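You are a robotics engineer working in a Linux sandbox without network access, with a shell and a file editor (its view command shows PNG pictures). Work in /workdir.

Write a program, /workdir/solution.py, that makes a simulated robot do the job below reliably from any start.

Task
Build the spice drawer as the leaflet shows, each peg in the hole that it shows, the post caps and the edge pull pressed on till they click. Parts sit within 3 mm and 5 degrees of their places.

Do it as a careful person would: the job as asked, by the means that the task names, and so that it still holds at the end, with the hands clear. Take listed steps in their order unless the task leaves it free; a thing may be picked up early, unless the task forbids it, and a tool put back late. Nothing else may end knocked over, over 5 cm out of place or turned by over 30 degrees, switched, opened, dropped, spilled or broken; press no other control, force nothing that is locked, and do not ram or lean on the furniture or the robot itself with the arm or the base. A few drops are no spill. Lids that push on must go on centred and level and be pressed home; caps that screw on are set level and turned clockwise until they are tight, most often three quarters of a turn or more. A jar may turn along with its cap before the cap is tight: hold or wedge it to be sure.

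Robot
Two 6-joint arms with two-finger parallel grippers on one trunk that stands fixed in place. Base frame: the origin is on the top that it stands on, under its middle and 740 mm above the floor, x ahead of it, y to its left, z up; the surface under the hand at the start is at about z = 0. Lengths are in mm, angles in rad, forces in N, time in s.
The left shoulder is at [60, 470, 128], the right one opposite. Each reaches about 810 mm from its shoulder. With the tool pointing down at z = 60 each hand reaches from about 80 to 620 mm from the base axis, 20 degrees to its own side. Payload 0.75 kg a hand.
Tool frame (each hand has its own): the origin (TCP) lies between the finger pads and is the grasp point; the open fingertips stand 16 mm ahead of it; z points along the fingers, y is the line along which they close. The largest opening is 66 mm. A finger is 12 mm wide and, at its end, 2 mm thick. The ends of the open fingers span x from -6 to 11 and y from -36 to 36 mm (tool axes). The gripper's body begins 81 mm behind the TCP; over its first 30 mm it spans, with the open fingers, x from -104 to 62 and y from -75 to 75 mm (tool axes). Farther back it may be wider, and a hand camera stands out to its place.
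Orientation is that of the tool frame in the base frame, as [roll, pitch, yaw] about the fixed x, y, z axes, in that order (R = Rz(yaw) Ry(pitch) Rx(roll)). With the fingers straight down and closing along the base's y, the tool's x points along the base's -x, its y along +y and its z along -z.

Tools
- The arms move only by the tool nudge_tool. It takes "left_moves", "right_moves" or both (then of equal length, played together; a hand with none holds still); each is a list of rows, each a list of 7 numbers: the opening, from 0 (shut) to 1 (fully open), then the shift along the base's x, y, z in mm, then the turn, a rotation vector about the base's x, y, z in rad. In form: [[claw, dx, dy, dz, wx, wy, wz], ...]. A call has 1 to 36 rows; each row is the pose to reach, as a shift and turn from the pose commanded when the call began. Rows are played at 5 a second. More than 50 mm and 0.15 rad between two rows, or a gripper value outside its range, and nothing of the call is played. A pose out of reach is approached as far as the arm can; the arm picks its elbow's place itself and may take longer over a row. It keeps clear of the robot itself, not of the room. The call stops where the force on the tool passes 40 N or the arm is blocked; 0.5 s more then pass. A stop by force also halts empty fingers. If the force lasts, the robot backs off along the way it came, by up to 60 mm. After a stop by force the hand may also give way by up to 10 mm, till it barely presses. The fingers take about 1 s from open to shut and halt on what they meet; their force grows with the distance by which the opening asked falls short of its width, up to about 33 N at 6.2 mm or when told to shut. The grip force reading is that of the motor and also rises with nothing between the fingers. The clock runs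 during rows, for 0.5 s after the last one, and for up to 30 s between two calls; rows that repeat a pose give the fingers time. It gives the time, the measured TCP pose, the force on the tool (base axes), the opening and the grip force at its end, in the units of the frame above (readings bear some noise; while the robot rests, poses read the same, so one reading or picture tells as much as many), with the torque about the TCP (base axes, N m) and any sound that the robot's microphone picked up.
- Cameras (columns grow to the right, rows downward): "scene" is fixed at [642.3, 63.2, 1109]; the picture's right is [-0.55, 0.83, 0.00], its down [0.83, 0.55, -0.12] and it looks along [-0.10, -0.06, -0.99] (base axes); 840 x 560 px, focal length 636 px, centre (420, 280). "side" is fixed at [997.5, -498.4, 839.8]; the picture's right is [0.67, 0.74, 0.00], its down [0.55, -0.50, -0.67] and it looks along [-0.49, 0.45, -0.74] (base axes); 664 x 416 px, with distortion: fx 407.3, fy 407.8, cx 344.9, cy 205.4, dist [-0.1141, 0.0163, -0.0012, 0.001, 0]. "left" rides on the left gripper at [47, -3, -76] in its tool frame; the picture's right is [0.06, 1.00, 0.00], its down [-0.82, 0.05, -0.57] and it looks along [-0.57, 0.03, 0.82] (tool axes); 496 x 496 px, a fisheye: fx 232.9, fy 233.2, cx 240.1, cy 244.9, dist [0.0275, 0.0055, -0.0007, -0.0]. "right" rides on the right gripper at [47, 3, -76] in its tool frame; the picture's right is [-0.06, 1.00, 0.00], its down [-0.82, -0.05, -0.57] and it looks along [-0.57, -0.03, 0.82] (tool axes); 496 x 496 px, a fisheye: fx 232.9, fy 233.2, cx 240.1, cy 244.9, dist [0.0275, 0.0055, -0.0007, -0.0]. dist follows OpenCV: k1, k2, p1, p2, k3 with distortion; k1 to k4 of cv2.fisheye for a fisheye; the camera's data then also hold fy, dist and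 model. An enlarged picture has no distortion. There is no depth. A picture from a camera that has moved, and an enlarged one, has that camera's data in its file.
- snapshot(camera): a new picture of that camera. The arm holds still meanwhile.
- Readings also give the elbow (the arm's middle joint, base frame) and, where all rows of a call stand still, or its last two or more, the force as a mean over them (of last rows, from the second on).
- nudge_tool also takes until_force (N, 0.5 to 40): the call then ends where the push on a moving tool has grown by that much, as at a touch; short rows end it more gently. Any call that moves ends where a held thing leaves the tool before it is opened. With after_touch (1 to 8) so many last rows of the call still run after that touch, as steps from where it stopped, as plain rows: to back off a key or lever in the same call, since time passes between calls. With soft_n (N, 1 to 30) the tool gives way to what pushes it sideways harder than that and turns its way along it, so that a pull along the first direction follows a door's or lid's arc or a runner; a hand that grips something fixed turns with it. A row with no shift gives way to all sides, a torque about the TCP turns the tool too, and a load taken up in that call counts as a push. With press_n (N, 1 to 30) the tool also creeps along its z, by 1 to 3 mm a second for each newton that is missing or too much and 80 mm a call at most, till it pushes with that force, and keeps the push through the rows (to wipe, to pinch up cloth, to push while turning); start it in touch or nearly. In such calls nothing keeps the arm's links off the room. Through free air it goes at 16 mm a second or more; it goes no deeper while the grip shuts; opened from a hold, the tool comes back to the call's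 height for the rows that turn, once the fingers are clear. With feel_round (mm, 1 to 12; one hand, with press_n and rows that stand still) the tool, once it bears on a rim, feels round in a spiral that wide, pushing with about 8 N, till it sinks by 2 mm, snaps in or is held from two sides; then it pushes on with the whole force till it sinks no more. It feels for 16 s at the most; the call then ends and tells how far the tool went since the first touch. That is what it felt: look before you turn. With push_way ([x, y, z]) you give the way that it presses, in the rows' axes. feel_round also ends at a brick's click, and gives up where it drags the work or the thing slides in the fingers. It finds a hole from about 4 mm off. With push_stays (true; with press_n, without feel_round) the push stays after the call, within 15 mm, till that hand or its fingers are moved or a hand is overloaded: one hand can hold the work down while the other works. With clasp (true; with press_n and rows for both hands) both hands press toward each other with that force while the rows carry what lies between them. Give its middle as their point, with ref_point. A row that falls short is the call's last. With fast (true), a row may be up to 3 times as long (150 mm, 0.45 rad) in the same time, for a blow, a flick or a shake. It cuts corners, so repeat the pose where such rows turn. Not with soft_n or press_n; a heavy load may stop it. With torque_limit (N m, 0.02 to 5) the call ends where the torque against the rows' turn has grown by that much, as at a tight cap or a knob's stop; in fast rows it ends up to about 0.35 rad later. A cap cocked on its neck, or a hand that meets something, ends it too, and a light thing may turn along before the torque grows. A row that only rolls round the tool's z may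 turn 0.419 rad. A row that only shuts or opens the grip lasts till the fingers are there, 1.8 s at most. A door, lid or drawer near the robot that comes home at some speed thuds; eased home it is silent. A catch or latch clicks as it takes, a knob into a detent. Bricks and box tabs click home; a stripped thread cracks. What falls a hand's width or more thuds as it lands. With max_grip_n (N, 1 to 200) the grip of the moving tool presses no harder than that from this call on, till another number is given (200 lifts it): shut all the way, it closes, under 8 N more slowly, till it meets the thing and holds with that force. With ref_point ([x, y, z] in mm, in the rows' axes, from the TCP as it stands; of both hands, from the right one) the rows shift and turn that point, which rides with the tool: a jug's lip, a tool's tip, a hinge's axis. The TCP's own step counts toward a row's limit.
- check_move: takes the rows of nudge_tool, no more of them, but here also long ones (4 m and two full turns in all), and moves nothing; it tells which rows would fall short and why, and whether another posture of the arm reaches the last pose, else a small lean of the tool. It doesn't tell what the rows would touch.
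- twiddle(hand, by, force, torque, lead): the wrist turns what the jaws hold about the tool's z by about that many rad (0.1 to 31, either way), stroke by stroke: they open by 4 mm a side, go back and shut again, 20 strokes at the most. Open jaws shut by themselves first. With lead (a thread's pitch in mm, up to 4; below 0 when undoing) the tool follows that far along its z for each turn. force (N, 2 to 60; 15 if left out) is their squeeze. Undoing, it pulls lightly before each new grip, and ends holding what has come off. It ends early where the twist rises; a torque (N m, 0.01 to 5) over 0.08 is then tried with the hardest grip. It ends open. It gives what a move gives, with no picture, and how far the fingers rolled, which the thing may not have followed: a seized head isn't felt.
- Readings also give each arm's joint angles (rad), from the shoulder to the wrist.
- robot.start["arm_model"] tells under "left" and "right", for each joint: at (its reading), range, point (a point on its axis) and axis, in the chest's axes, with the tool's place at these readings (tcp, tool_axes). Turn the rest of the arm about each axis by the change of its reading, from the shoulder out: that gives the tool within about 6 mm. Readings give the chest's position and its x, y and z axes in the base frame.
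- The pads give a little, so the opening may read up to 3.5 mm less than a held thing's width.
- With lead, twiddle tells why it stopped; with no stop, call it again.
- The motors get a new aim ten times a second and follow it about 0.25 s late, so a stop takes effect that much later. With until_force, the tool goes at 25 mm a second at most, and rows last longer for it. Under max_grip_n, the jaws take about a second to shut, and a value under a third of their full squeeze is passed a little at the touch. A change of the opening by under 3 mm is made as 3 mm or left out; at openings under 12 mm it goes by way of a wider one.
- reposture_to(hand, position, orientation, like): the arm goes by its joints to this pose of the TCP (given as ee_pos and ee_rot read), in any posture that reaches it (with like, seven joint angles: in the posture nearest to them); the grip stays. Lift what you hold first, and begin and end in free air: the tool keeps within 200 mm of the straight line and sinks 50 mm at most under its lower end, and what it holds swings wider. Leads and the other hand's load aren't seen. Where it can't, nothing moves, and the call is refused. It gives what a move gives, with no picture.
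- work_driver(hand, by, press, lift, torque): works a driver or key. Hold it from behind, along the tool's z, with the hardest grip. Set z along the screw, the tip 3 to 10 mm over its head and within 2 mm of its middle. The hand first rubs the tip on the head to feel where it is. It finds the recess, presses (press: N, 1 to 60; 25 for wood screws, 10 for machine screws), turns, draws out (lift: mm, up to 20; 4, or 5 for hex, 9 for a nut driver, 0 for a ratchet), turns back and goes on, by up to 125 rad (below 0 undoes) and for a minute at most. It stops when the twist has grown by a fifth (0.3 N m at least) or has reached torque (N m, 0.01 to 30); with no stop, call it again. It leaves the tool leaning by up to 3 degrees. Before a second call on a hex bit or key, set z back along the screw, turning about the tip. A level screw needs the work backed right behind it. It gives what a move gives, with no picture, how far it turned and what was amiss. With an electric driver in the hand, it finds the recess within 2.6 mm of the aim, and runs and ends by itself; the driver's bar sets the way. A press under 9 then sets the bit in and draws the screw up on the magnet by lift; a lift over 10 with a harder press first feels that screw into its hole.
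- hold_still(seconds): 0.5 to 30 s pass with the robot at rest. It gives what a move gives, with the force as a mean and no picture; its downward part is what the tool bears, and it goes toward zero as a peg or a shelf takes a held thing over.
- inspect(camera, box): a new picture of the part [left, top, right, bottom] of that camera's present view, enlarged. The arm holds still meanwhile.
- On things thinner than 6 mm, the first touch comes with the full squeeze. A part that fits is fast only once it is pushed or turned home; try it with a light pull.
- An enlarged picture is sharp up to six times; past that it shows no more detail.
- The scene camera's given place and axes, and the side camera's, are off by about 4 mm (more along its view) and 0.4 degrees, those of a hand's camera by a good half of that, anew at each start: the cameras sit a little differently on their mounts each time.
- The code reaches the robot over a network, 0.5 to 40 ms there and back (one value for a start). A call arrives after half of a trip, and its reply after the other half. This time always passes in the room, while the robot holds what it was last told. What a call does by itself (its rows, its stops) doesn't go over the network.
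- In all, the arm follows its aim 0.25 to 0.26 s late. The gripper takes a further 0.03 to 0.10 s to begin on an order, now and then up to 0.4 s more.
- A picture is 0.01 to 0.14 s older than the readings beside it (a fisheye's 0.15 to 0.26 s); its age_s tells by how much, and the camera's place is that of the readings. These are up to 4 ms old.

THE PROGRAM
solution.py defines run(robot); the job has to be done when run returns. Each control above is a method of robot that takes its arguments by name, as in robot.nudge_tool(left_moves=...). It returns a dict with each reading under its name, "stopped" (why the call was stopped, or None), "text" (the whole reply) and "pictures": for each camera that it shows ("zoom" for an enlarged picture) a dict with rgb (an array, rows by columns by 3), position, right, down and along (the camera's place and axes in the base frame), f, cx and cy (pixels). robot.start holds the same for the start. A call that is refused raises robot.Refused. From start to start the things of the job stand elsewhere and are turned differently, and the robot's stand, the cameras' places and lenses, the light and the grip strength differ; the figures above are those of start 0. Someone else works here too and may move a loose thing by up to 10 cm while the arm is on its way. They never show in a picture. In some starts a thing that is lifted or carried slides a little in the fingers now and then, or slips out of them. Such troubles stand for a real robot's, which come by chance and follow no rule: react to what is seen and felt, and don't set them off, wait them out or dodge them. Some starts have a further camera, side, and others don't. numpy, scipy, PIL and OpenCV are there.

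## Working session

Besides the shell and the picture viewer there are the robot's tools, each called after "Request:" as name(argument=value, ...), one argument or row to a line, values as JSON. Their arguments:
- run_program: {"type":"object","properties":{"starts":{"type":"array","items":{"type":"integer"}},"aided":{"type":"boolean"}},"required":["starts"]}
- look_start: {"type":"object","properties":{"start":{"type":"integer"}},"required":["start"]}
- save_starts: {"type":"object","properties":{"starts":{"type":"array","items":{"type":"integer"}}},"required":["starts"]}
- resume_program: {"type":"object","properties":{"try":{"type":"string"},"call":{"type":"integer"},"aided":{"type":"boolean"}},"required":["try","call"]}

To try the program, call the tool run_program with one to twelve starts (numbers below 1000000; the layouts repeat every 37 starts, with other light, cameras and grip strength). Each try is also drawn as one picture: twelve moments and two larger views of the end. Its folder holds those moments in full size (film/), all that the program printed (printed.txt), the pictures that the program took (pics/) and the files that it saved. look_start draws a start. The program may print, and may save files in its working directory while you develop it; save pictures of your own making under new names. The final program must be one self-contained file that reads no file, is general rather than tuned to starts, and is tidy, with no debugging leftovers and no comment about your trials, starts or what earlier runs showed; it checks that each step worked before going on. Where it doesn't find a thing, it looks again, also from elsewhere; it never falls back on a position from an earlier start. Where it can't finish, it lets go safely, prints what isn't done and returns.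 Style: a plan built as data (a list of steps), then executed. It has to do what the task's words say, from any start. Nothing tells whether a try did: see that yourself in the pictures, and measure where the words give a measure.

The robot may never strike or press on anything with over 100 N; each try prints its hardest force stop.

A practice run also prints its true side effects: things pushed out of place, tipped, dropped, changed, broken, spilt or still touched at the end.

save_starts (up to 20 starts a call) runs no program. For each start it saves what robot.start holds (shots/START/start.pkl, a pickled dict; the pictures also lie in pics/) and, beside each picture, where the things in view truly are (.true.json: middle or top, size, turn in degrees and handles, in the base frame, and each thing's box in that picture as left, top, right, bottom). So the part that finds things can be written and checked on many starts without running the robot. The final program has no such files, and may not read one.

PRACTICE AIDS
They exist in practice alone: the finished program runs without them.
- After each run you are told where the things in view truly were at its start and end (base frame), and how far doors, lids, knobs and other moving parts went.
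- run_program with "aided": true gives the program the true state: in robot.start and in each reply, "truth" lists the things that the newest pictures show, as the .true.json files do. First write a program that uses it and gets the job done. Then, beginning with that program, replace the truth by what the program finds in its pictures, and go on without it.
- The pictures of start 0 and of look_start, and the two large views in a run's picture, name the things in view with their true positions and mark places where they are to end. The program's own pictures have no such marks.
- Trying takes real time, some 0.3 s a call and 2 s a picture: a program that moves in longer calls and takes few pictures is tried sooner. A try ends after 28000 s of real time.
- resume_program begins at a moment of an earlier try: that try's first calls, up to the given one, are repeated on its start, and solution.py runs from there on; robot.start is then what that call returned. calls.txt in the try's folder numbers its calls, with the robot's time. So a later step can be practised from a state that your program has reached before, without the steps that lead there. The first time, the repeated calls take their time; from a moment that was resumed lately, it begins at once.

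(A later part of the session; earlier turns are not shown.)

```bash
cd /workdir && sed -n 80,560p solution.py
```

```text
def squared_up(T):
    u, _, vt = np.linalg.svd(T[:3, :3])
    return pose(T[:3, 3], u @ vt)


def apply(T, points):
    return np.asarray(points, float) @ T[:3, :3].T + T[:3, 3]


def shifted(T, d):
    return pose(T[..., :3, 3] + d, T[..., :3, :3])


def turned_about(T, point, vector):
    return pose(point) @ pose(R=turn(vector)) @ pose(-np.asarray(point)) @ T


def small_pose(d):
    return pose(d[:3], turn(d[3:]))


def as_vector(T):
    return np.r_[T[:3, 3], turn_vector(T[:3, :3])]


def yaw_of(T):
    return np.arctan2(T[1, 0], T[0, 0])


def gap(A, B):
    """Distance and angle between two poses."""
    return norm(A[:3, 3] - B[:3, 3]), norm(turn_vector(A[:3, :3].T @ B[:3, :3]))


def blend(A, B, s):
    w = turn_vector(B[:3, :3] @ A[:3, :3].T)
    return pose(A[:3, 3] + s * (B[:3, 3] - A[:3, 3]), turn(s * w) @ A[:3, :3])


def tool_pose(point, heading, pitch):
    """The tool at a point, leaning from straight down by pitch so that it points along heading."""
    return pose(point) @ rot_z(heading) @ rot_y(np.pi - np.asarray(pitch))


# ---------------------------------------------------------------- arm kinematics

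SIDE = {"left": 1, "right": -1}
SHOULDER = {hand: np.array([60.0, 470.0 * side, 128.0]) for hand, side in SIDE.items()}
UPPER_ARM, FOREARM, HAND_LENGTH, ELBOW_SET = np.hypot(300, 59.55), 300.0, 199.7, np.arctan2(59.55, 300)
JOINT_LOW = np.array([-3.0, -1.75, 0.25, -3.0, 0.05, -3.0])
JOINT_HIGH = np.array([3.0, 1.2, 3.05, 3.0, 2.15, 3.0])


def arm_frames(shoulder, q):
    """The frames of the six joints; the last is that of the tool."""
    waist = pose(shoulder) @ rot_z(q[..., 0])
    upper = waist @ rot_y(q[..., 1] + ELBOW_SET)
    elbow = upper @ at(0, 0, UPPER_ARM) @ rot_y(q[..., 2] - ELBOW_SET)
    fore = elbow @ at(0, 0, FOREARM) @ rot_z(q[..., 3])
    wrist = fore @ rot_y(q[..., 4])
    return waist, upper, elbow, fore, wrist, wrist @ at(0, 0, HAND_LENGTH) @ rot_z(q[..., 5])


def forward(shoulder, q):
    return arm_frames(shoulder, q)[-1]


def joints(shoulder, T):
    """Joint angles for a tool pose, with the wrist bent downward; a pose too far away gives the straight arm."""
    d = T[..., :3, 3] - HAND_LENGTH * T[..., :3, 2] - shoulder
    waist = np.arctan2(d[..., 1], d[..., 0])
    bend = np.arccos(np.clip((norm(d) ** 2 - UPPER_ARM ** 2 - FOREARM ** 2) / (2 * UPPER_ARM * FOREARM), -1, 1))
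    upper = np.arctan2(norm(d[..., :2]), d[..., 2]) - np.arctan2(FOREARM * np.sin(bend), UPPER_ARM + FOREARM * np.cos(bend))
    W = rot_y(-upper - bend) @ rot_z(-waist) @ T
    return np.stack([waist, upper - ELBOW_SET, bend + ELBOW_SET, np.arctan2(W[..., 1, 2], W[..., 0, 2]),
                     np.arccos(np.clip(W[..., 2, 2], -1, 1)), np.arctan2(W[..., 2, 1], -W[..., 2, 0])], -1)


def awkwardness(q):
    """Grows as a posture nears the straight arm, the straight wrist or a joint's stop; infinite where it is of no use."""
    room = np.stack([q[..., 2] - 0.6, 2.95 - q[..., 2], 1.15 - q[..., 1], q[..., 1] + 1.5, q[..., 4] - 0.3, 2.07 - q[..., 4],
                     (2.4 - np.abs(q[..., 3])) / 3, 2.9 - np.abs(q[..., 5]), 1.9 - np.abs(q[..., 0])], -1)
    cost = ramp(room, np.array([0.5, 0.3, 0.2, 0.3, 0.5, 0.2, 0.5, 0.3, 0.3]), 0) ** 2 * [4, 2, 1, 1, 2, 1, 2, 1, 1] + 60 * np.maximum(-room, 0)
    return np.where((room > [-0.18, 0, -0.02, 0, -0.13, 0, 0, 0, 0]).all(-1), cost.sum(-1), np.inf)


def jacobian(q):
    """Shift and turn of the tool, in base axes, for each joint."""
    frames = arm_frames(np.zeros(3), q)
    tip = frames[-1][:3, 3]
    axes = [F[:3, k] for F, k in zip(frames, (2, 1, 1, 2, 1, 2))]
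    return np.array([np.r_[np.cross(a, tip - F[:3, 3]), a] for a, F in zip(axes, frames)]).T


# ---------------------------------------------------------------- pictures

class View:
    """One picture with its lens; T is the pose given for the named camera (x right, y down, z ahead)."""

    def __init__(self, camera, picture):
        self.camera = camera
        self.rgb = np.ascontiguousarray(picture["rgb"][..., :3])
        self.f, self.cx, self.cy = picture["f"], picture["cx"], picture["cy"]
        self.fy = picture.get("fy", self.f)
        self.fisheye = picture.get("model") == "fisheye"
        self.dist = np.asarray(picture["dist"], float) if "dist" in picture else None
        self.T = squared_up(pose(picture["position"], np.array([picture[k] for k in ("right", "down", "along")], float).T))
        self.height, self.width = self.rgb.shape[:2]
        self.cache = {}

    def project(self, X):
        """Pixel indices of points given in the camera's frame."""
        X = np.asarray(X, float)
        if self.fisheye:
            r = np.maximum(np.hypot(X[..., 0], X[..., 1]), 1e-9)
            a = np.arctan2(r, X[..., 2])
            k = self.dist
            s = a * (1 + a ** 2 * (k[0] + a ** 2 * (k[1] + a ** 2 * (k[2] + a ** 2 * k[3])))) / r
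            x, y = X[..., 0] * s, X[..., 1] * s
        else:
            z = np.maximum(X[..., 2], 1e-3)
            x, y = X[..., 0] / z, X[..., 1] / z
            if self.dist is not None:
                k1, k2, p1, p2, k3 = self.dist
                r2 = np.minimum(x * x + y * y, 2.0)
                s = 1 + r2 * (k1 + r2 * (k2 + r2 * k3))
                x, y = x * s + 2 * p1 * x * y + p2 * (r2 + 2 * x * x), y * s + p1 * (r2 + 2 * y * y) + 2 * p2 * x * y
        return np.stack([self.f * x + self.cx - 0.5, self.fy * y + self.cy - 0.5], -1)

    def rays(self, uv):
        """Directions, in the camera's frame, of pixel indices."""
        uv = np.asarray(uv, float)
        x, y = (uv[..., 0] + 0.5 - self.cx) / self.f, (uv[..., 1] + 0.5 - self.cy) / self.fy
        if not self.fisheye:
            return np.stack([x, y, np.ones_like(x)], -1)
        r = np.maximum(np.hypot(x, y), 1e-9)
        a, k = r.copy(), self.dist
        for _ in range(6):
            a = r / (1 + a ** 2 * (k[0] + a ** 2 * (k[1] + a ** 2 * (k[2] + a ** 2 * k[3]))))
        return np.stack([x / r * np.sin(a), y / r * np.sin(a), np.cos(a)], -1)

    def inside(self, uv, margin=0):
        ok = ((uv[..., 0] >= margin) & (uv[..., 0] <= self.width - 1 - margin)
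              & (uv[..., 1] >= margin) & (uv[..., 1] <= self.height - 1 - margin))
        if self.fisheye:
            ok &= np.hypot(uv[..., 0] - self.cx, uv[..., 1] - self.cy) < 1.04 * self.f - margin
        return ok

    def smooth(self, sigma):
        """The picture blurred, on a scale on which steps in dark and in light parts weigh alike."""
        if sigma not in self.cache:
            self.cache[sigma] = cv2.GaussianBlur(np.log(self.rgb.astype(np.float32) + 25), (0, 0), sigma)
        return self.cache[sigma]

    @property
    def tint(self):
        """Red and blue against green, and lightness, all as logarithms."""
        if "tint" not in self.cache:
            light = np.log(cv2.GaussianBlur(self.rgb, (0, 0), 0.8).astype(np.float32) + 4)
            self.cache["tint"] = np.stack([light[..., 0] - light[..., 1], light[..., 2] - light[..., 1], light[..., 1]], -1)
        return self.cache["tint"]

    def on_level(self, camera, uv, z):
        """The point at height z that a pixel shows."""
        ray = camera[:3, :3] @ self.rays(uv)
        return camera[:3, 3] + ray * (z - camera[2, 3]) / min(ray[2], -1e-6)

    def box_round(self, camera, points, most=6.0):
        """The box to enlarge so as to see the points."""
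        uv = self.project(apply(inv(camera), points))
        size = np.array([self.width, self.height], float)
        half = size / 2 * np.clip(1.15 * (np.ptp(uv, axis=0) / size).max(), 1 / most, 1)
        middle = np.clip((uv.min(0) + uv.max(0)) / 2, half, size - half)
        return np.r_[middle - half, middle + half]


def sample(image, uv):
    """Values of an image at pixel indices of any shape."""
    flat = np.asarray(uv, np.float32).reshape(-1, 2)
    count = len(flat)
    flat = np.vstack([flat, np.zeros((-count % 512 or (512 if count == 0 else 0), 2), np.float32)]).reshape(-1, 512, 2)
    out = cv2.remap(image, flat, None, cv2.INTER_LINEAR, borderMode=cv2.BORDER_REPLICATE)
    return out.reshape((-1,) + image.shape[2:])[:count].reshape(np.shape(uv)[:-1] + image.shape[2:])


def plan_view(view, camera, frame, xs, ys, z=0.0):
    """The plane at height z of a frame as a map: rows follow xs, columns follow ys."""
    grid = np.stack(np.broadcast_arrays(xs[:, None], ys[None, :], z), -1)
    uv = view.project(apply(inv(camera) @ frame, grid))
    return sample(view.rgb, uv), view.inside(uv)


# ---------------------------------------------------------------- shapes

def box(x0, x1, y0, y1, z0, z1):
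    return [[min(x0, x1), min(y0, y1), min(z0, z1)], [max(x0, x1), max(y0, y1), max(z0, z1)]]


def square(half, z0, z1, x=0.0, y=0.0):
    return box(x - half, x + half, y - half, y + half, z0, z1)


def corners_of(b):
    return np.array([(x, y, z) for x in np.array(b)[:, 0] for y in np.array(b)[:, 1] for z in np.array(b)[:, 2]])


def around(point, size):
    return np.asarray(point) + corners_of(square(size, -size, size))


class Blocks:
    """Boxes in space, for clearance: their poses (in a stack of n, or stacks of such) and half sizes."""

    def __init__(self, T, half):
        self.T, self.half = T, half

    @classmethod
    def of(cls, boxes, margin=0.0):
        boxes = np.array(boxes, float).reshape(-1, 2, 3)
        return cls(pose(boxes.mean(1)), (boxes[:, 1] - boxes[:, 0]) / 2 + margin)

    @classmethod
    def joined(cls, parts):
        return cls(np.concatenate([p.T for p in parts], -3), np.concatenate([p.half for p in parts]))

    def at(self, T, margin=0.0):
        return Blocks(T[..., None, :, :] @ self.T, self.half + margin)

    def clearance(self, fixed, most=10.0):
        """For each stack, the least distance to the fixed blocks (a lower bound, counted up to most)."""
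        stacks = self.T.reshape((-1, len(self.half), 4, 4))
        least, back, radius = np.full(len(stacks), most), inv(fixed.T), norm(self.half)
        for first in range(0, len(stacks), 200):
            T = stacks[first:first + 200]
            centres = (T[..., :, 3].reshape(-1, 4) @ back[:, :3].reshape(-1, 4).T).reshape(len(T), len(radius), -1, 3)
            k, i, j = np.nonzero(norm(np.maximum(np.abs(centres) - fixed.half, 0)) < radius[:, None] + most)
            R, t, a, b = back[j, :3, :3] @ T[k, i, :3, :3], centres[k, i, j], fixed.half[j], self.half[i]
            A, one, two = np.abs(R), [1, 2, 0], [2, 0, 1]
            faces = np.maximum((np.abs(t) - a - (A * b[:, None]).sum(2)).max(1),
                               (np.abs((R * t[..., None]).sum(1)) - b - (A * a[..., None]).sum(1)).max(1))
            edges = (np.abs(t[:, two, None] * R[:, one] - t[:, one, None] * R[:, two]) - a[:, one, None] * A[:, two]
                     - a[:, two, None] * A[:, one] - b[:, None, one] * A[..., two] - b[:, None, two] * A[..., one] - 1e-3)
            np.minimum.at(least, first + k, np.maximum(faces, (edges / np.sqrt(1 + 1e-9 - R ** 2)).max((1, 2))))
        return least.reshape(self.T.shape[:-3])


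@dataclass
class Edges:
    """Points on edges: their directions and spacing, and how far from the sharp corner a rounded edge shows."""
    points: np.ndarray
    directions: np.ndarray
    spacing: np.ndarray
    inset: np.ndarray


class Shape:
    """A solid of boxes, each with its edges rounded by a radius, and of upright rods (radius, z0, z1),
    with round (x, y, z, r) and square (x, y, z, half) holes. Edges below floor are left out."""

    def __init__(self, boxes=(), rods=(), round_holes=(), square_holes=(), rounding=0.0, spacing=1.0, floor=-np.inf):
        self.boxes, self.rods = np.array(boxes, float).reshape(-1, 2, 3), list(rods)
        self.spacing, self.floor = spacing, floor
        lines = list(self._box_edges(np.broadcast_to(rounding, len(self.boxes))))
        for x, y, z, r in list(round_holes) + [(0, 0, z, r) for r, z0, z1 in rods for z in (z0, z1)]:
            a = np.arange(0, 2 * np.pi, min(spacing / r, 0.4))
            lines.append((np.c_[x + r * np.cos(a), y + r * np.sin(a), z + 0 * a], np.c_[np.cos(a), np.sin(a), 0 * a], UP, 0.0))
        for (x, y, z, h), R in itertools.product(square_holes, rot_z(np.arange(4) * np.pi / 2)[:, :3, :3]):
            t = np.linspace(-0.8 * h, 0.8 * h, max(5, int(2 * h / spacing)))
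            lines.append((np.c_[t, h + 0 * t, 0 * t] @ R.T + [x, y, z], -R[:, 1], UP, 0.0))
        rows = np.vstack([np.hstack([np.broadcast_to(column, line[0].shape) for column in line]) for line in lines])
        rows = rows[rows[:, 2] > floor].reshape(-1, 4, 3)
        self.points, self.faces, self.rounding = rows[:, 0], rows[:, 1:3], rows[:, 3]
        self.directions = np.cross(rows[:, 1], rows[:, 2])
        solids = np.array(list(self.boxes) + [square(r, z0, z1) for r, z0, z1 in rods])
        self.blocks, self.bounds = Blocks.of(solids), np.array([solids.min((0, 1)), solids.max((0, 1))])
        ring = np.exp(1j * np.arange(12) * np.pi / 6)
        self.hulls = [corners_of(b) for b in self.boxes]
        self.hulls += [np.array([(r * p.real, r * p.imag, z) for p in ring for z in (z0, z1)]) for r, z0, z1 in rods]
        self.corners, self.middle = np.vstack(self.hulls), self.bounds.mean(0)
        self.weight = 7e-6 * np.prod(2 * self.blocks.half, 1).sum()

    def contains(self, P):
        inside = ((P[:, None] > self.boxes[:, 0]) & (P[:, None] < self.boxes[:, 1])).all(2).any(1)
        for r, z0, z1 in self.rods:
            inside |= (np.hypot(P[:, 0], P[:, 1]) < r) & (P[:, 2] > z0) & (P[:, 2] < z1)
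        return inside

    def _box_edges(self, roundings):
        """For each edge of each box: its points that stand out, the normals of its two faces, and its radius."""
        E = np.eye(3)
        for (corners, radius), k, a, b in itertools.product(zip(self.boxes, roundings), range(3), (0, 1), (0, 1)):
            i, j = (k + 1) % 3, (k + 2) % 3
            count = max(1, int((corners[1, k] - corners[0, k]) / self.spacing))
            t = corners[0, k] + (np.arange(count) + 0.5) / count * (corners[1, k] - corners[0, k])
            P = t[:, None] * E[k] + corners[a, i] * E[i] + corners[b, j] * E[j]
            filled = sum(self.contains(P + 0.02 * (s * E[i] + u * E[j])).astype(int) for s in (-1, 1) for u in (-1, 1))
            yield P[filled == 1], (2 * a - 1) * E[i], (2 * b - 1) * E[j], radius

    def edges(self, eye):
        """The edges, and the rods' outlines, as seen from eye."""
        facing = np.einsum("nkj,nj->nk", self.faces, eye - self.points)
        mix = np.where((facing > 0).all(1, keepdims=True), 1.0, np.abs(facing[:, ::-1]) + 1e-9)
        inset = self.rounding * np.einsum("nk,nkj->nj", mix / norm(mix)[:, None] - 1, self.faces)
        P, D = [self.points], [self.directions]
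        for r, z0, z1 in self.rods:
            z = np.arange(max(z0, self.floor) + 0.5, z1, self.spacing)
            spread = np.arccos(min(1.0, r / max(np.hypot(eye[0], eye[1]), 1e-6)))
            for a in np.arctan2(eye[1], eye[0]) + np.array([-spread, spread]):
                P.append(np.c_[r * np.cos(a) + 0 * z, r * np.sin(a) + 0 * z, z])
                D.append(np.tile(UP, (len(z), 1)))
        P, D = np.vstack(P), np.vstack(D)
        return Edges(P, D, np.full(len(P), self.spacing), np.vstack([inset, np.zeros((len(P) - len(inset), 3))]))

    def hides(self, eye, P):
        """Which points the shape hides from eye; a box with the eye inside it hides nothing."""
        d = P - eye
        d[np.abs(d) < 1e-9] = 1e-9
        hidden = np.zeros(len(P), bool)

        def crosses(boxes, d):
            a, b = (boxes[None, :, 0] + 0.03 - eye) / d[:, None], (boxes[None, :, 1] - 0.03 - eye) / d[:, None]
            return (np.maximum(np.minimum(a, b).max(2), 0) < np.minimum(np.maximum(a, b).min(2), 1)).any(1)

        near = crosses(self.bounds[None], d)
        d = d[near]
        if len(d):
            hit = crosses(self.boxes[((eye < self.boxes[:, 0]) | (eye > self.boxes[:, 1])).any(1)], d)
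            for r, z0, z1 in self.rods:
                a, b = (d[:, :2] ** 2).sum(1), d[:, :2] @ eye[:2]
                root = np.sqrt(np.maximum(b * b - a * (eye[:2] @ eye[:2] - (r - 0.05) ** 2), 0))
                s, u = (z0 + 0.03 - eye[2]) / d[:, 2], (z1 - 0.03 - eye[2]) / d[:, 2]
                hit |= np.maximum((-b - root) / a, np.maximum(np.minimum(s, u), 0)) < np.minimum((-b + root) / a, np.minimum(np.maximum(s, u), 1))
            hidden[near] = hit
        return hidden


class Group:
    """Shapes that move as one, each at its pose in the group's frame."""

    def __init__(self, members):
        self.members = [(shape, T, inv(T)) for shape, T in members]
        self.hulls = [apply(T, hull) for shape, T in members for hull in shape.hulls]
        self.corners = np.vstack(self.hulls)
        self.middle = (self.corners.min(0) + self.corners.max(0)) / 2

    def edges(self, eye):
        parts = [(T, shape.edges(apply(back, eye))) for shape, T, back in self.members]
        columns = zip(*[(apply(T, e.points), e.directions @ T[:3, :3].T, e.spacing, e.inset @ T[:3, :3].T) for T, e in parts])
        return Edges(*map(np.concatenate, columns))

    def hides(self, eye, P):
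        return np.any([shape.hides(apply(back, eye), apply(back, P)) for shape, _, back in self.members], 0)


class Lines:
    """Straight edges that hide nothing."""

    def __init__(self, segments):
        self.points = np.vstack([np.linspace(a, b, int(norm(np.subtract(b, a)) / 0.5)) for a, b in segments])
        self.directions = np.vstack([np.tile(unit(np.subtract(b, a)), (int(norm(np.subtract(b, a)) / 0.5), 1)) for a, b in segments])

    def edges(self, eye):
        return Edges(self.points, self.directions, np.full(len(self.points), 0.5), 0 * self.points)

    def hides(self, eye, P):
        return np.zeros(len(P), bool)


def panel(length, height, ribs=()):
    return Shape([box(-length / 2, length / 2, -3, 3, 0, height)] + rib_pairs(ribs, 3))


def rib_pairs(places, face):
    return [box(x + d - 2, x + d + 2, face, face + 5, 0.5, RIB_HEIGHT) for x in places for d in (-5.5, 5.5)]


RIB_HEIGHT, POST_HEIGHT, NOTCH_HEIGHT = 52.0, 80.0, 67.5
BOARD_TOP, TRAY_TOP, RACK_TOP = 22.0, 19.0, 9.0
SOCKETS = [(x, y) for x in (-108, 108) for y in (-128, 128)]
HOLES = [(x, y) for x in (-66, -22, 22, 66) for y in (30, 64, 98)]
TRAY_ROW = (-81, -27, 27, 81)
RACK_SLOTS = [(-150, 8.7)] + [(x, 3.6) for x in (-100, -50, 0, 50, 100)]

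BOTTOM = Shape([box(-120, 120, -140, 140, -14.8, 0)], round_holes=[(x, y, 0, 4.75) for x, y in HOLES],
               square_holes=[(x, y, 0, 6.3) for x, y in SOCKETS])
TRAY = Shape([box(-135, 135, -110, 110, -14, 0)], round_holes=[(-30, y, 0, 4.75) for y in TRAY_ROW],
             square_holes=[(-100, y, 0, 6.3) for y in TRAY_ROW])
RACK = Shape([box(-175, 125, -110, 110, -9, 0)] + [box(x + s * half, x + s * (half + 8), y - 19.6, y + 19.6, 0, 19.6)
                                                    for x, half in RACK_SLOTS for y in (-75, 75) for s in (-1, 1)])
LEAFLET = Shape([box(-3, 0, -210, 210, 0, 300)], spacing=2.0)
PEG = Shape(rods=[(8.9, 0, 53.3), (7.35, 53.3, 55), (4.45, -11.2, 0)], spacing=0.5)
POST = Shape([box(-5, 11, -11, 5, 0, 80), box(-11, -5, -11, -3.5, 0, 80), box(-11, -3.5, 3.5, 11, 0, 80), box(3.5, 11, 5, 11, 0, 80),
              square(5.7, -13.7, 0)], spacing=0.5)
POST_SLOTS = Lines([[(x, y, z) for z in (3, 77)] for lip in (-3.5, 3.5) for x, y in ((-11.05, lip), (lip, 11.05))])
CAP = Shape([square(14.25, 0.03, 4), square(14.25, -8.1, -0.03)], rounding=(1.0, 0.4), spacing=0.5)
CAP_HOLLOW = Lines([[apply(rot_z(k * np.pi / 2), (x, 11.5, -8.15)) for x in (-10, 10)] for k in range(4)])
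PULL = Shape([box(x0, x1, -40, 40, z0, z1) for x0, x1, z0, z1 in [(-11.2, 11.17, 0.03, 2.6), (11.23, 29.4, 0.03, 2.6), (-11.2, -8.5, -9.8, -0.03),
                                                                  (8.5, 11.2, -9.8, -0.03), (27, 29.4, -6, -0.03)]], rounding=0.5, spacing=0.5)
PULL_SEAM = Lines([[(x, y, z) for y in (-37, 37)] for x, z in ((11.2, 2.65), (8.5, -9.85), (11.2, -9.85))])
FRONT = Shape([box(-116.5, 116.5, -8, 8, 0, NOTCH_HEIGHT), box(-116.5, -41, -8, 8, NOTCH_HEIGHT, 70), box(41, 116.5, -8, 8, NOTCH_HEIGHT, 70),
               box(-122.5, 122.5, -3, 3, 0, 65)] + rib_pairs([0], 8))
BACK, RIBBED, PLAIN = panel(245, 70, [0]), panel(205, 70, [-35, 35]), panel(205, 70)
LONG, SHORT = panel(204, 54, [-37.5, 32.5]), panel(121, 54)


# ---------------------------------------------------------------- fitting shapes to pictures

class Body:
    """A shape or a camera at a pose, which is in the frame of its carrier if it rides with a camera.
    sigma, if given, frees the pose in a fit: its spread along and about the axes of pivot."""

    def __init__(self, shape, T, sigma=None, used=True, pivot=SAME, carrier=None):
        self.shape, self.T, self.used, self.pivot, self.carrier = shape, squared_up(T), used, squared_up(pivot), carrier
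        self.sigma = None if sigma is None else np.r_[sigma[:3], np.array(sigma[3:]) * DEG]
        self.score, self.count, self.spread = 0.0, 0, None

    @property
    def placed(self):
        return self.T if self.carrier is None else self.carrier.T @ self.T

    def moved(self, d):
        return squared_up(self.T @ self.pivot @ small_pose(d) @ inv(self.pivot))

    def offset(self, start):
        return as_vector(inv(start @ self.pivot) @ self.T @ self.pivot)


class Sight:
    """Pictures, each with the body that stands for its camera, and the bodies in them."""

    def __init__(self, views, bodies):
        self.views, self.bodies, self.cameras = views, bodies, list(dict.fromkeys(views.values()))

    @property
    def free(self):
        return [b for b in self.cameras + self.bodies if b.sigma is not None]

    def in_camera(self, body, view):
        return inv(self.views[view].T) @ body.placed

    def outline(self, body, view, spacing=4.0):
        """The body's edge points that this view should show, and their directions, in the body's frame."""
        C = self.in_camera(body, view)
        edges = body.shape.edges(inv(C)[:3, 3])
        X, D = apply(C, edges.points), edges.directions
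        uv = view.project(X)
        along = norm(view.project(X + 0.5 * D @ C[:3, :3].T) - uv) * 2
        keep = view.inside(uv, 4) & (X[:, 2] > 10) & (along * norm(X) > 0.15 * view.f)
        keep &= (np.arange(len(X)) * 0.618034) % 1 < along * edges.spacing / spacing
        P, D, X = (edges.points + edges.inset)[keep], D[keep], X[keep]
        seen = np.ones(len(P), bool)
        for other in self.bodies:
            if seen.any():
                B = inv(self.in_camera(other, view))
                seen[seen] = ~other.shape.hides(B[:3, 3], apply(B, X[seen]))
        return P[seen], D[seen]

    def normals(self, body, view, P, D):
        C = self.in_camera(body, view)
        X = apply(C, P)
        uv = view.project(X)
        t = view.project(X + 0.2 * D @ C[:3, :3].T) - uv
        t /= np.maximum(norm(t)[:, None], 1e-9)
        return X, uv, np.c_[-t[:, 1], t[:, 0]]

    @staticmethod
    def steps(view, uv, n, reach):
        """For each point the three clearest steps in colour across its edge: offsets in pixels and strengths."""
        s = np.arange(-reach - 2, reach + 2.1, 0.5 if reach < 5 else 1.0)
        t = np.c_[n[:, 1], -n[:, 0]]
        spots = uv[:, None, None] + s[None, :, None, None] * n[:, None, None] + np.array([-2, 0, 2])[None, None, :, None] * t[:, None, None]
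        profile = sample(view.smooth(0.9), spots).mean(2)
        k = int(round(1 / (s[1] - s[0])))
        g = np.linalg.norm(profile[:, 2 * k:] - profile[:, :-2 * k], axis=2)
        a, b, c = g[:, :-2], g[:, 1:-1], g[:, 2:]
        peak = np.where((b > a) & (b >= c), b, 0)
        place = s[k + 1:-k - 1] + (s[1] - s[0]) * 0.5 * (a - c) / np.minimum(a - 2 * b + c, -1e-9) * (peak > 0)
        best = np.argsort(-peak, 1)[:, :3]
        return np.take_along_axis(place, best, 1), np.take_along_axis(peak, best, 1)

    def matches(self, reach):
```

```bash
cd /workdir && sed -n 560,1000p solution.py
```

```text
    def matches(self, reach):
        """For each used body in each view: its edge points, their pixels and normals, and the steps near them."""
        for body, view in itertools.product([b for b in self.bodies if b.used], self.views):
            P, D = self.outline(body, view)
            if len(P):
                _, uv, n = self.normals(body, view, P, D)
                yield (body, view, P, uv, n) + self.steps(view, uv, n, reach)

    def refine(self, reaches=(10, 6, 3, 2), starts=None):
        """Moves the free poses till the edges lie on the steps in the pictures; gives the share that does."""
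        free = self.free
        starts = starts or [b.T.copy() for b in free]
        slot = {b: slice(6 * i, 6 * i + 6) for i, b in enumerate(free)}
        prior = np.concatenate([1 / b.sigma ** 2 for b in free])
        for reach in reaches:
            matches = list(self.matches(reach))
            for width in (0.6 * reach, 0.45 * reach, 0.35 * reach):
                H = np.diag(prior)
                g = -prior * np.concatenate([b.offset(s) for b, s in zip(free, starts)])
                for body, view, P, uv, n, place, strength in matches:
                    X = apply(self.in_camera(body, view), P)
                    now = view.project(X)
                    miss = place - ((now - uv) * n).sum(1)[:, None]
                    like = ramp(strength, FAINT, CLEAR) * (1 + np.minimum(strength, 0.3)) / (1 + (miss / width) ** 2) ** 2
                    pick = like.argmax(1)[:, None]
                    w, r = np.take_along_axis(like, pick, 1)[:, 0], np.take_along_axis(miss, pick, 1)[:, 0]
                    G = np.stack([((view.project(X + 0.05 * e) - now) * n).sum(1) / 0.05 for e in np.eye(3)], 1)
                    w /= (PIXEL_NOISE ** 2 + (SHAPE_NOISE * norm(G)) ** 2) * (3 + len(P) / INDEPENDENT_EDGES)
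                    J = np.zeros((len(P), len(prior)))
                    for mover, sign in ((body, 1), (body.carrier, 1), (self.views[view], -1)):
                        if mover in slot:
                            F = self.in_camera(mover, view) @ mover.pivot
                            A = sign * G @ F[:3, :3]
                            J[:, slot[mover]] += np.c_[A, np.cross(apply(inv(F), X), A)]
                    H += (J.T * w) @ J
                    g += (J.T * w) @ r
                step = np.linalg.solve(H, g)
                for b in free:
                    b.T = b.moved(step[slot[b]])
        for b in free:
            b.spread = np.linalg.inv(H)[slot[b], slot[b]]
        return self.rate()

    def rate(self):
        """Gives each body the share of its edge points that lie on a step, and returns that share over all.
        Cameras that show a fair number of points count alike."""
        tally = np.zeros((len(self.bodies), len(self.cameras), 2))
        for body, view, P, _, _, place, strength in self.matches(3):
            hits = (ramp(strength, FAINT, CLEAR) * np.exp(-(place / 1.5) ** 2)).max(1)
            tally[self.bodies.index(body), self.cameras.index(self.views[view])] += hits.sum(), len(P)

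        def share(hits, counts):
            return (hits / np.maximum(counts, 100)).sum() / max(np.minimum(counts / 100, 1).sum(), 1e-9)

        for body, (hits, counts) in zip(self.bodies, tally.transpose(0, 2, 1)):
            body.score, body.count = share(hits, counts), counts.sum()
        return share(*tally.sum(0).T)

    def search(self, mover, offsets, views, bodies, slack=2, keep=3):
        """The few poses of mover, out of many offsets from its pose, at which the bodies' edges lie best on the pictures'."""
        score, outlines = np.zeros(len(offsets)), {}

        def pixels(view, X, offsets):
            F = self.in_camera(mover, view) @ mover.pivot
            moves = pose(offsets[:, :3], Rotation.from_rotvec(offsets[:, 3:]).as_matrix())
            moves = F @ (inv(moves) if mover is self.views[view] else moves) @ inv(F)
            return view.project(X @ moves[:, :3, :3].transpose(0, 2, 1) + moves[:, None, :3, 3])

        turns, which = np.unique(np.round(offsets[:, 3:] / (6 * DEG)), axis=0, return_inverse=True)
        for view in views:
            edges = [(self.in_camera(body, view), *self.outline(body, view, 6.0)) for body in bodies]
            X, ahead = (np.vstack([apply(C, P + step * D) for C, P, D in edges]) for step in (0, 0.2))
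            if len(X) < 8:
                continue
            some = np.linspace(0, len(X) - 1, min(len(X), 260)).astype(int)
            along = np.subtract(*(pixels(view, points[some], np.c_[0 * turns, turns * 6 * DEG]) for points in (ahead, X)))
            bins, maps = np.round(np.arctan2(along[..., 0], -along[..., 1]) / (np.pi / 8)).astype(int) % 8, edge_maps(view, slack)
            for batch in np.array_split(np.arange(len(offsets)), 1 + len(offsets) // 1500):
                uv = pixels(view, X[some], offsets[batch]).round().astype(np.int32)
                value = maps[bins[which.ravel()[batch]], np.clip(uv[..., 1], 0, view.height - 1), np.clip(uv[..., 0], 0, view.width - 1)]
                score[batch] += np.where(view.inside(uv), value, 0.15).sum(1)
            outlines[view] = X[some[::10]]
        if not outlines:
            return []
        score *= 1 - 0.08 * ((offsets / np.maximum(np.abs(offsets).max(0), 1e-9)) ** 2).max(1)
        best, found = offsets[np.argsort(-score)[:300]], []
        looks = np.concatenate([pixels(view, X, best) for view, X in outlines.items()], 1)
        for i, look in enumerate(looks):
            if len(found) < keep and all(np.abs(look - looks[j]).max() > 3 * slack + 2 for j in found):
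                found.append(i)
        return [mover.moved(best[i]) for i in found]

    def best_of(self, mover, poses, reaches=(8, 4, 2)):
        """Refines from each of the poses for mover and keeps the likeliest outcome; gives its share of edges on steps."""
        free = self.free
        starts, best = [b.T.copy() for b in free], None
        for T in poses or [mover.T]:
            for b, s in zip(free, starts):
                b.T = s.copy()
            mover.T = T.copy()
            merit = self.refine(reaches, starts) - 0.02 * sum(np.log1p((b.offset(s) / b.sigma) ** 2).sum() for b, s in zip(free, starts))
            if best is None or merit > best[0]:
                best = merit, [(b.T, b.spread) for b in free]
        for b, (T, spread) in zip(free, best[1]):
            b.T, b.spread = T, spread
        return self.rate()

    def only(self, mover, bodies, poses):
        """As best_of, but freeing the mover alone and going by these bodies alone; its own pose is tried too."""
        everything = self.cameras + self.bodies
        before = [(b.sigma, b.used) for b in everything]
        for b in everything:
            b.sigma, b.used = b.sigma if b is mover else None, b in bodies
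        share = self.best_of(mover, poses + [mover.T], (6, 3, 2))
        for b, state in zip(everything, before):
            b.sigma, b.used = state
        return share


FAINT, CLEAR, PIXEL_NOISE, SHAPE_NOISE, INDEPENDENT_EDGES = 0.02, 0.07, 0.5, 0.12, 10


def edge_maps(view, slack):
    """For eight directions, how clear an edge facing that way is within slack pixels of each pixel."""
    key = ("edges", slack)
    if key not in view.cache:
        image = view.smooth(1.1)
        gx, gy = cv2.Sobel(image, cv2.CV_32F, 1, 0, ksize=1), cv2.Sobel(image, cv2.CV_32F, 0, 1, ksize=1)
        xx, xy, yy = (gx * gx).sum(2), (gx * gy).sum(2), (gy * gy).sum(2)
        disc = cv2.getStructuringElement(cv2.MORPH_ELLIPSE, (2 * slack + 1, 2 * slack + 1))
        maps = []
        for a in np.arange(8) * np.pi / 8:
            c, s = np.float32(np.cos(a)), np.float32(np.sin(a))
            across = np.sqrt(np.maximum(c * c * xx + 2 * c * s * xy + s * s * yy, 0))
            along = np.sqrt(np.maximum(s * s * xx - 2 * c * s * xy + c * c * yy, 0))
            clear = np.clip((across - 2 * along - FAINT) / (1.5 * CLEAR), 0, 1)
            maps.append(cv2.GaussianBlur(cv2.dilate(clear, disc), (0, 0), 0.4 * slack + 0.3))
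        view.cache[key] = np.array(maps)
    return view.cache[key]


def offset_grid(*axes):
    """All offsets on a grid; each axis is 0 or (reach, step), in mm for the first three and degrees for the rest."""
    ticks = [np.zeros(1) if a == 0 else np.arange(-np.ceil(a[0] / a[1]), np.ceil(a[0] / a[1]) + 0.5) * a[1] for a in axes]
    return np.stack(np.meshgrid(*ticks), -1).reshape(-1, 6) * [1, 1, 1, DEG, DEG, DEG]


# ---------------------------------------------------------------- finding things in a whole picture

def likeness(tint, colour):
    """How much each pixel, with its tint taken against that of the drawer bottom, looks like a colour."""
    red, blue, light = tint[..., 0], tint[..., 1], tint[..., 2]
    shade = np.minimum(light, 0)
    if colour == "green":
        return ramp(-red, 0.3, 0.5)
    if colour == "oak":
        return ramp(red + 0.09 * shade, 0.02, 0.07) * ramp(light, -1.3, -0.9)
    if colour in ("yellow", "brass"):
        return ramp(0.13 * shade - blue, *((0.08, 0.16) if colour == "yellow" else (0.25, 0.4)))
    plain = ramp(blue - red, 0.15, 0.3) * ramp(red, -0.4, -0.3)
    return plain if colour == "black" else plain * ramp(light, -1.3, -0.9)


def wood_tint(view, camera, board):
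    P = [(x, y, 0) for x in range(-90, 91, 10) for y in range(-110, 111, 10)]
    uv = view.project(apply(inv(camera) @ board, P))
    return np.median(sample(view.tint, uv[view.inside(uv)]), 0)


def paint(canvas, view, camera, shape, T, origin=(0, 0), value=1):
    for hull in shape.hulls:
        X = apply(inv(camera) @ T, hull)
        if X[:, 2].min() > 1:
            uv = np.clip(view.project(X) - origin, -2e4, 2e4)
            cv2.fillConvexPoly(canvas, np.round(cv2.convexHull(uv.astype(np.float32)) * 16).astype(np.int32), value, shift=4)
    return canvas


def without_long_patches(view, camera, like, most):
    """Leaves out the patches that reach farther than most across the table, such as tape on the floor."""
    _, patches, boxes, _ = cv2.connectedComponentsWithStats((like > 0.3).astype(np.uint8))
    long = [norm(view.on_level(camera, b[:2], 0) - view.on_level(camera, b[:2] + b[2:4], 0)) > most for b in boxes]
    return like * ~np.array(long)[patches]


def spot(view, camera, like, shape, stances, keep=6, step=110.0, level=lambda place: 0.0):
    """The poses, best first, at which the shape's silhouette covers what looks like it and its surroundings don't."""
    margin = max(view.width, view.height)
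    like = np.pad(like.astype(np.float32) - 0.3, margin)
    found, back = [], inv(camera)
    for seed in [np.array([x, y, 0.0]) for x in np.arange(150, 760, step) for y in np.arange(-605, 610, step)]:
        X = apply(back, seed + apply(stances[0], shape.middle) * UP)
        if X[2] < 40 or not view.inside(view.project(X), -20):
            continue
        scale = view.f / np.linalg.norm(X)
        reach, rim = int(0.65 * step * scale) + 2, int(4 * scale) + 2
        for stance in stances:
            T = shifted(stance, seed - apply(stance, shape.middle) * [1, 1, 0])
            uv = view.project(apply(back @ T, shape.corners))
            low, high = np.floor(uv.min(0)).astype(int) - rim - 1, np.ceil(uv.max(0)).astype(int) + rim + 2
            a, b = low - reach + margin, high + reach + margin
            if a.min() < 0 or b[0] > like.shape[1] or b[1] > like.shape[0]:
                continue
            window = like[a[1]:b[1], a[0]:b[0]]
            inner = paint(np.zeros((high - low)[::-1], np.uint8), view, camera, shape, T, low)
            if (window > 0.2).sum() < 0.25 * inner.sum():
                continue
            outer = cv2.dilate(inner, np.ones((2 * rim + 1,) * 2, np.uint8)) - inner
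            match = cv2.matchTemplate(window, (inner / max(inner.sum(), 1) - outer / max(outer.sum(), 1)).astype(np.float32), cv2.TM_CCORR)
            _, score, _, peak = cv2.minMaxLoc(match)
            middle = apply(T, shape.middle)
            pixel = view.project(apply(back, middle)) + peak - reach
            floor = level(view.on_level(camera, pixel, middle[2]))
            found.append((score, shifted(T, view.on_level(camera, pixel, middle[2] + floor) - middle)))
    chosen = []
    for score, T in sorted(found, key=lambda f: -f[0]):
        if all(np.abs(apply(T, shape.corners) - apply(other, shape.corners)).max() > 25 for _, other in chosen):
            chosen.append((score, T))
            if len(chosen) == keep:
                break
    return chosen


def turned(rests, degrees):
    return [rot_z(a * DEG) @ rest for rest in rests for a in degrees]


def spot_board(view, camera):
    """The rough pose of the drawer bottom, from its pattern of holes."""
    xs, ys = np.arange(50, 900, 2.0), np.arange(-600, 600, 2.0)
    plan, seen = plan_view(view, camera, SAME, xs, ys, BOARD_TOP)
    grey = np.log(plan.sum(2, dtype=np.float32) + 60)
    darker = cv2.morphologyEx(grey, cv2.MORPH_BLACKHAT, cv2.getStructuringElement(cv2.MORPH_ELLIPSE, (11, 11)))
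    spots = np.clip(cv2.GaussianBlur(darker, (0, 0), 1.0), 0, 0.35) * seen
    between = [(x + 22, y) for x, y in HOLES] + [(x, y - 17) for x, y in HOLES]
    marks = [(x, y, 1.0) for x, y in HOLES] + [(x, y, 1.5) for x, y in SOCKETS] + [(x, y, -0.6) for x, y in between]
    best, m = (-1.0, None), 90
    for yaw in np.arange(-60, 61, 1.5) * DEG:
        score = np.zeros((len(xs) - 2 * m, len(ys) - 2 * m), np.float32)
        for x, y, weight in marks:
            i, j = np.round(rot_z(yaw)[:2, :2] @ [x, y] / 2).astype(int) + m
            score += weight * spots[i:i + score.shape[0], j:j + score.shape[1]]
        i, j = np.unravel_index(score.argmax(), score.shape)
        if score[i, j] > best[0]:
            best = score[i, j], at(xs[i + m], ys[j + m], BOARD_TOP, yaw / DEG)
    return best[1]


def read_drawing(view, camera, leaflet):
    """The holes in which the leaflet's view from above shows pegs, or None if it can't be made out."""
    step, scale = 0.3, 0.264
    sheet = leaflet @ rot_y(np.pi / 2)
    downs, acrosses = np.arange(-120, 20, step), np.arange(40, 220, step)
    flat = np.log(plan_view(view, camera, sheet, downs, acrosses)[0].astype(np.float32) + 4)
    light = cv2.blur(flat.mean(2), (13, 13))
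    offsets = np.round(np.array(SOCKETS) * scale / step).astype(int)
    m = np.abs(offsets).max() + 10
    darkest = np.max([light[m + i:i - m, m + j:j - m] for i, j in offsets], 0)
    middle = np.array(np.unravel_index(darkest.argmin(), darkest.shape)) + m
    caps = []
    for i, j in middle + offsets:
        near = cv2.blur(flat.mean(2), (19, 19))[i - 9:i + 10, j - 9:j + 10]
        caps.append(np.array(np.unravel_index(near.argmin(), near.shape)) + [i - 9, j - 9])
    warp = cv2.getPerspectiveTransform(np.float32(SOCKETS), np.float32(caps))
    cells = cv2.perspectiveTransform(np.float32([HOLES]), warp)[0]
    green = sample(cv2.GaussianBlur(flat[..., 1] - flat[..., 0], (0, 0), 2.5), cells[:, ::-1])
    order = np.argsort(-green)
    if green[order[3]] - green[order[4]] < 0.15:
        return None
    return [HOLES[i] for i in sorted(order[:4])]


# ---------------------------------------------------------------- the hand and the ways to hold each kind of part

FINGER_SLICES = (0, 5, 11, 18, 28, 42, 62, 97)
HAND_BODY = [box(-20, 33, -75, 75, -112, -81), box(36, 64, -18, 18, -100, -74), box(-104, -60, -25, 25, -145, -85),
             box(-30, 35, -40, 40, -225, -112)]
LINKS = [Shape(boxes, spacing=1e3) for boxes in ([square(22, 170, 300), box(-30, 80, -52, 52, 270, 330)],
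                                                 [box(-25, 25, -50, 50, -25, 55), box(-20, 20, -27, 27, 55, 200)], [box(-25, 25, -40, 40, -110, 22)])]
HAND_CAMERA = np.array([47.0, 0.0, -76.0])
PAD = np.array([(x, 0, z) for x in np.arange(-3, 8, 2.5) for z in np.arange(-5, 16, 2.5)])
PAD_MIDDLE = at(2, 0, 6)
OPEN_FINGERS = Lines([line for s in (-1, 1) for line in [((8, s * 36.6, 15), (14.7, s * 46.2, -14)), ((-4.4, s * 34.3, 14), (-11.8, s * 34.3, -30)),
                                                         ((-3, s * 34.1, 16), (5, s * 32.5, 16))]])


def finger_boxes(opening, closing=None):
    """The two tapering fingers in the tool's frame; with closing, all the room that they sweep as they shut to that width."""
    inner = (opening if closing is None else closing) / 2
    return [box(-4.2 - 0.168 * far, 7.6 + 0.24 * far, s * inner, s * (opening / 2 + min(2.5 + 0.33 * far, 26)), 16 - far, 16 - near)
            for s in (-1, 1) for near, far in zip(FINGER_SLICES, FINGER_SLICES[1:])]


def hand_blocks(opening, closing=None, margin=4.0):
    return Blocks.joined([Blocks.of(finger_boxes(opening, closing)), Blocks.of(HAND_BODY, margin)])


def link_poses(shoulder, q):
    _, upper, elbow, fore, _, _ = arm_frames(shoulder, q)
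    return upper @ rot_y(-ELBOW_SET), elbow, fore


def link_blocks(shoulder, q):
    return Blocks.joined([shape.blocks.at(T) for shape, T in zip(LINKS, link_poses(shoulder, q))])


@dataclass
class Faces:
    """Two opposite faces to grip: the middle plane (x and z of frame), its outline, and where on it the pads may lie."""
    frame: np.ndarray
    width: float
    outline: tuple
    xs: tuple
    zs: tuple
    least_cover: float = 0.55
    cost: float = 0.0
    margin: float = 4.0


class Kind:
    """A kind of thing: its shape and colour, the turns that leave it the same, its grips, the noses that go in first,
    the ways it can rest on a top (the best first), and the twins, turns that change its look by no more than some marks."""

    def __init__(self, name, shape, colour=None, faces=(), turns=1, lever=40.0, noses=((0, 0, -15),), rests=(SAME,), twins=(), marks=None, margin=0.0):
        self.name, self.shape, self.colour, self.faces = name, shape, colour, faces
        self.lever, self.twins, self.marks, self.margin = lever, twins, marks, margin
        self.rests = [shifted(R, -UP * apply(R, shape.corners)[:, 2].min()) for R in rests]
        self.size = np.ptp(shape.corners, axis=0)
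        self.long = self.size.max() > 100
        self.turns, self.noses = rot_z(np.arange(turns) * 2 * np.pi / turns), np.array(noses, float)
        self._grips = None

    def blindness(self):
        """A cost for each grip with which the hand's camera can't see past the fingers to any of the noses."""
        back = inv(self.grips[0])
        rays = self.noses @ back[:, :3, :3].transpose(0, 2, 1) + back[:, None, :3, 3] - HAND_CAMERA
        angle = np.arctan2(-rays[..., 0], rays[..., 2]) / DEG
        return 2 * (ramp(angle, 15, 27) + ramp(angle, -12, -24)).min(1)

    @property
    def grips(self):
        """Tool poses in the part's frame, with the width of each grip and a cost for its weakness."""
        if self._grips is None:
            self._grips = [np.concatenate(column) for column in zip(*map(self._grips_on, self.faces))]
        return self._grips

    def shun(self, G):
        """Makes the grips that are like one that failed cost more."""
        grips, _, cost = self.grips
        D = inv(self.turns @ G)[:, None] @ grips
        cost += 1.5 * np.exp(-(norm(D[..., :3, 3]) / 20) ** 2 - (4 - np.einsum("...ii", D)) / 0.3 ** 2).max(0)

    def _grips_on(self, faces):
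        x, z, angle, roll = (a.ravel() for a in np.meshgrid(faces.xs, faces.zs, np.arange(-180, 180, 7.5) * DEG, (0, np.pi)))
        G = pose(np.c_[x, 0 * x, z]) @ rot_y(angle) @ rot_z(roll) @ inv(PAD_MIDDLE)
        P = G[:, None, :3, 3] + PAD @ G[:, :3, :3].transpose(0, 2, 1)
        x0, x1, z0, z1 = faces.outline
        cover = ((P[..., 0] > x0) & (P[..., 0] < x1) & (P[..., 2] > z0) & (P[..., 2] < z1)).mean(1)
        G, cover = faces.frame @ G[cover >= faces.least_cover], cover[cover >= faces.least_cover]
        hand = hand_blocks(faces.width + 20, faces.width + 1.6)
        hand.half = hand.half + np.multiply(faces.margin, (1, 0, 1))
        free = hand.at(G).clearance(self.shape.blocks, 1.0) > 0
        off_centre = norm((G @ PAD_MIDDLE)[:, :3, 3] - self.shape.middle)
        return G[free], np.full(free.sum(), faces.width), (faces.cost + 2 * (1 - cover) ** 2 + (off_centre / self.lever) ** 2)[free]


def panel_kind(name, shape, colour, turns=1, lever=60.0):
    """A panel is held by its faces; one that lies flat, by a pair of ribs or, if it is low enough, by its edges."""
    length, half, height = shape.boxes[0, 1]
    xs = np.arange(-8 * ((length - 14) // 8), length - 13, 8)
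    faces = [Faces(SAME, 2 * half, (-length, length, 0, height), xs[(np.abs(xs) < 50) | (xs % 16 == 0)], (height - 20, height - 13, height - 7, 12))]
    ribs = [b for b in shape.boxes if b[1, 2] == RIB_HEIGHT]
    for x in [rib[1, 0] + 3.5 for rib in ribs[::2]]:
        faces.append(Faces(at(x, half + 2.5) @ QUARTER, 15, (-2.5, 2.5, 0, RIB_HEIGHT), (8.5, 9.5), (27, 35, 43), 0.1, 1.0, 0.5))
    if height < 56:
        faces.append(Faces(at(0, 0, height / 2) @ LYING, height, (-length, length, -3, 3), (-24, 0, 24), (-10.5, -9, 9, 10.5), 0.1, 2.0, 0.5))
    rests = [SAME, LYING, inv(LYING)][:3 if ribs else 2]
    rib_edges = [[(x, y, z) for z in (1, RIB_HEIGHT - 1)] for rib in ribs for x in rib[:, 0] + (-0.05, 0.05) for y in rib[:, 1] + 0.05]
    return Kind(name, shape, colour, faces, turns, lever, [(-length, 0, 0), (length, 0, 0)], rests[::-1] if height < 56 else rests,
                half_turns((0, 0, shape.middle[2])) if ribs else (), Lines(rib_edges) if ribs else None)


def half_turns(point):
    return [turned_about(SAME, point, np.pi * axis) for axis in np.eye(3)]


QUARTER, LYING, UPSIDE_DOWN = rot_z(np.pi / 2), rot_x(np.pi / 2), rot_x(np.pi)
PEG_KIND = Kind("peg", PEG, "green", [Faces(SAME, 18, (-9, 9, 0, 55), [0], range(10, 51, 8), 0.7),
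                                      Faces(SAME, 18, (-9, 9, 0, 55), (-7, -4, 4, 7), (12, 26, 42), 0.5, 1.5)], turns=24, rests=(SAME, LYING))
POST_KIND = Kind("post", POST, "grey", [Faces(F, 22, (-11, 11, 0, 80), *where) for F in (SAME, QUARTER)
                                        for where in [([0], range(12, 73, 10), 0.8), ((-4, 4), (42, 62), 0.6, 1.5)]],
                 lever=50.0, rests=LYING @ rot_z(np.arange(4) * np.pi / 2), twins=rot_z(np.arange(1, 4) * np.pi / 2), marks=POST_SLOTS)
CAP_KIND = Kind("cap", CAP, "black", [Faces(SAME, 28.5, (-14, 14, -8, 4), range(-9, 10, 3), (-2, 3, 5.5), 0.25),
                                      Faces(SAME, 28.5, (-14, 14, -8, 4), (-14, -12, 12, 14), (-2, 1), 0.33, 1.0),
                                      Faces(SAME, 28.5, (-14, 14, -8, 4), range(-6, 7, 3), (-9.5, -7), 0.25, 0.5)],
                turns=4, lever=12.0, noses=[(0, 0, -25)], rests=(SAME, LYING), twins=half_turns(CAP.middle)[:1], marks=CAP_HOLLOW)
PULL_KIND = Kind("edge pull", PULL, "brass", [Faces(at(9.1, 0) @ QUARTER, 40.6, (-40, 40, -6, 2.6), range(-32, 33, 8), zs, 0.25, cost)
                                              for zs, cost in (((0, 2, 4), 0), ((-9.5, -7.5), 0.5))],
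                 noses=[(0, -40, -15), (0, 40, -15)], rests=(SAME, UPSIDE_DOWN), twins=half_turns(PULL.middle), marks=PULL_SEAM)
FRONT_KIND = panel_kind("oak front panel", FRONT, "oak", lever=40.0)
BACK_KIND = panel_kind("back panel", BACK, "grey")
RIBBED_KIND = panel_kind("ribbed side panel", RIBBED, "grey")
PLAIN_KIND = panel_kind("plain side panel", PLAIN, "grey", turns=2)
LONG_KIND = panel_kind("long divider", LONG, "yellow")
SHORT_KIND = panel_kind("short divider", SHORT, "yellow", turns=2)
BOTTOM_KIND, TRAY_KIND, RACK_KIND = Kind("drawer bottom", BOTTOM), Kind("tray", TRAY), Kind("rack", RACK)
LEAFLET_KIND = Kind("leaflet", LEAFLET, "grey", margin=8.0)


# ---------------------------------------------------------------- choosing grips and hand-overs

PICK_SPREAD, PASS_SPREAD, RELEASE_SPREAD = 20.0, 17.0, 9.0
STAND_OFF, LIFT, HAND_OVER_COST = 45.0, 32.0, 2.5


@dataclass
class Grips:
    """Grips of one hand on a part: tool poses in the part's frame, widths and costs."""
    arm: object
    G: np.ndarray
    width: np.ndarray
    cost: np.ndarray

    def __getitem__(self, some):
        return Grips(self.arm, self.G[some], self.width[some], self.cost[some])

    def sample(self, count):
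        """The best few and an even spread of the others that can be used."""
        order = np.argsort(self.cost)[:np.isfinite(self.cost).sum()]
        return self[order[np.unique((np.linspace(0, 1, count) ** 1.5 * (len(order) - 1)).astype(int))] if len(order) else order]


@dataclass
class Route:
    """The grips by which a part travels, and its poses where one hand passes it to the next."""
    cost: float
    grips: list
    meetings: list


def reach_cost(arm, tools, rise):
```

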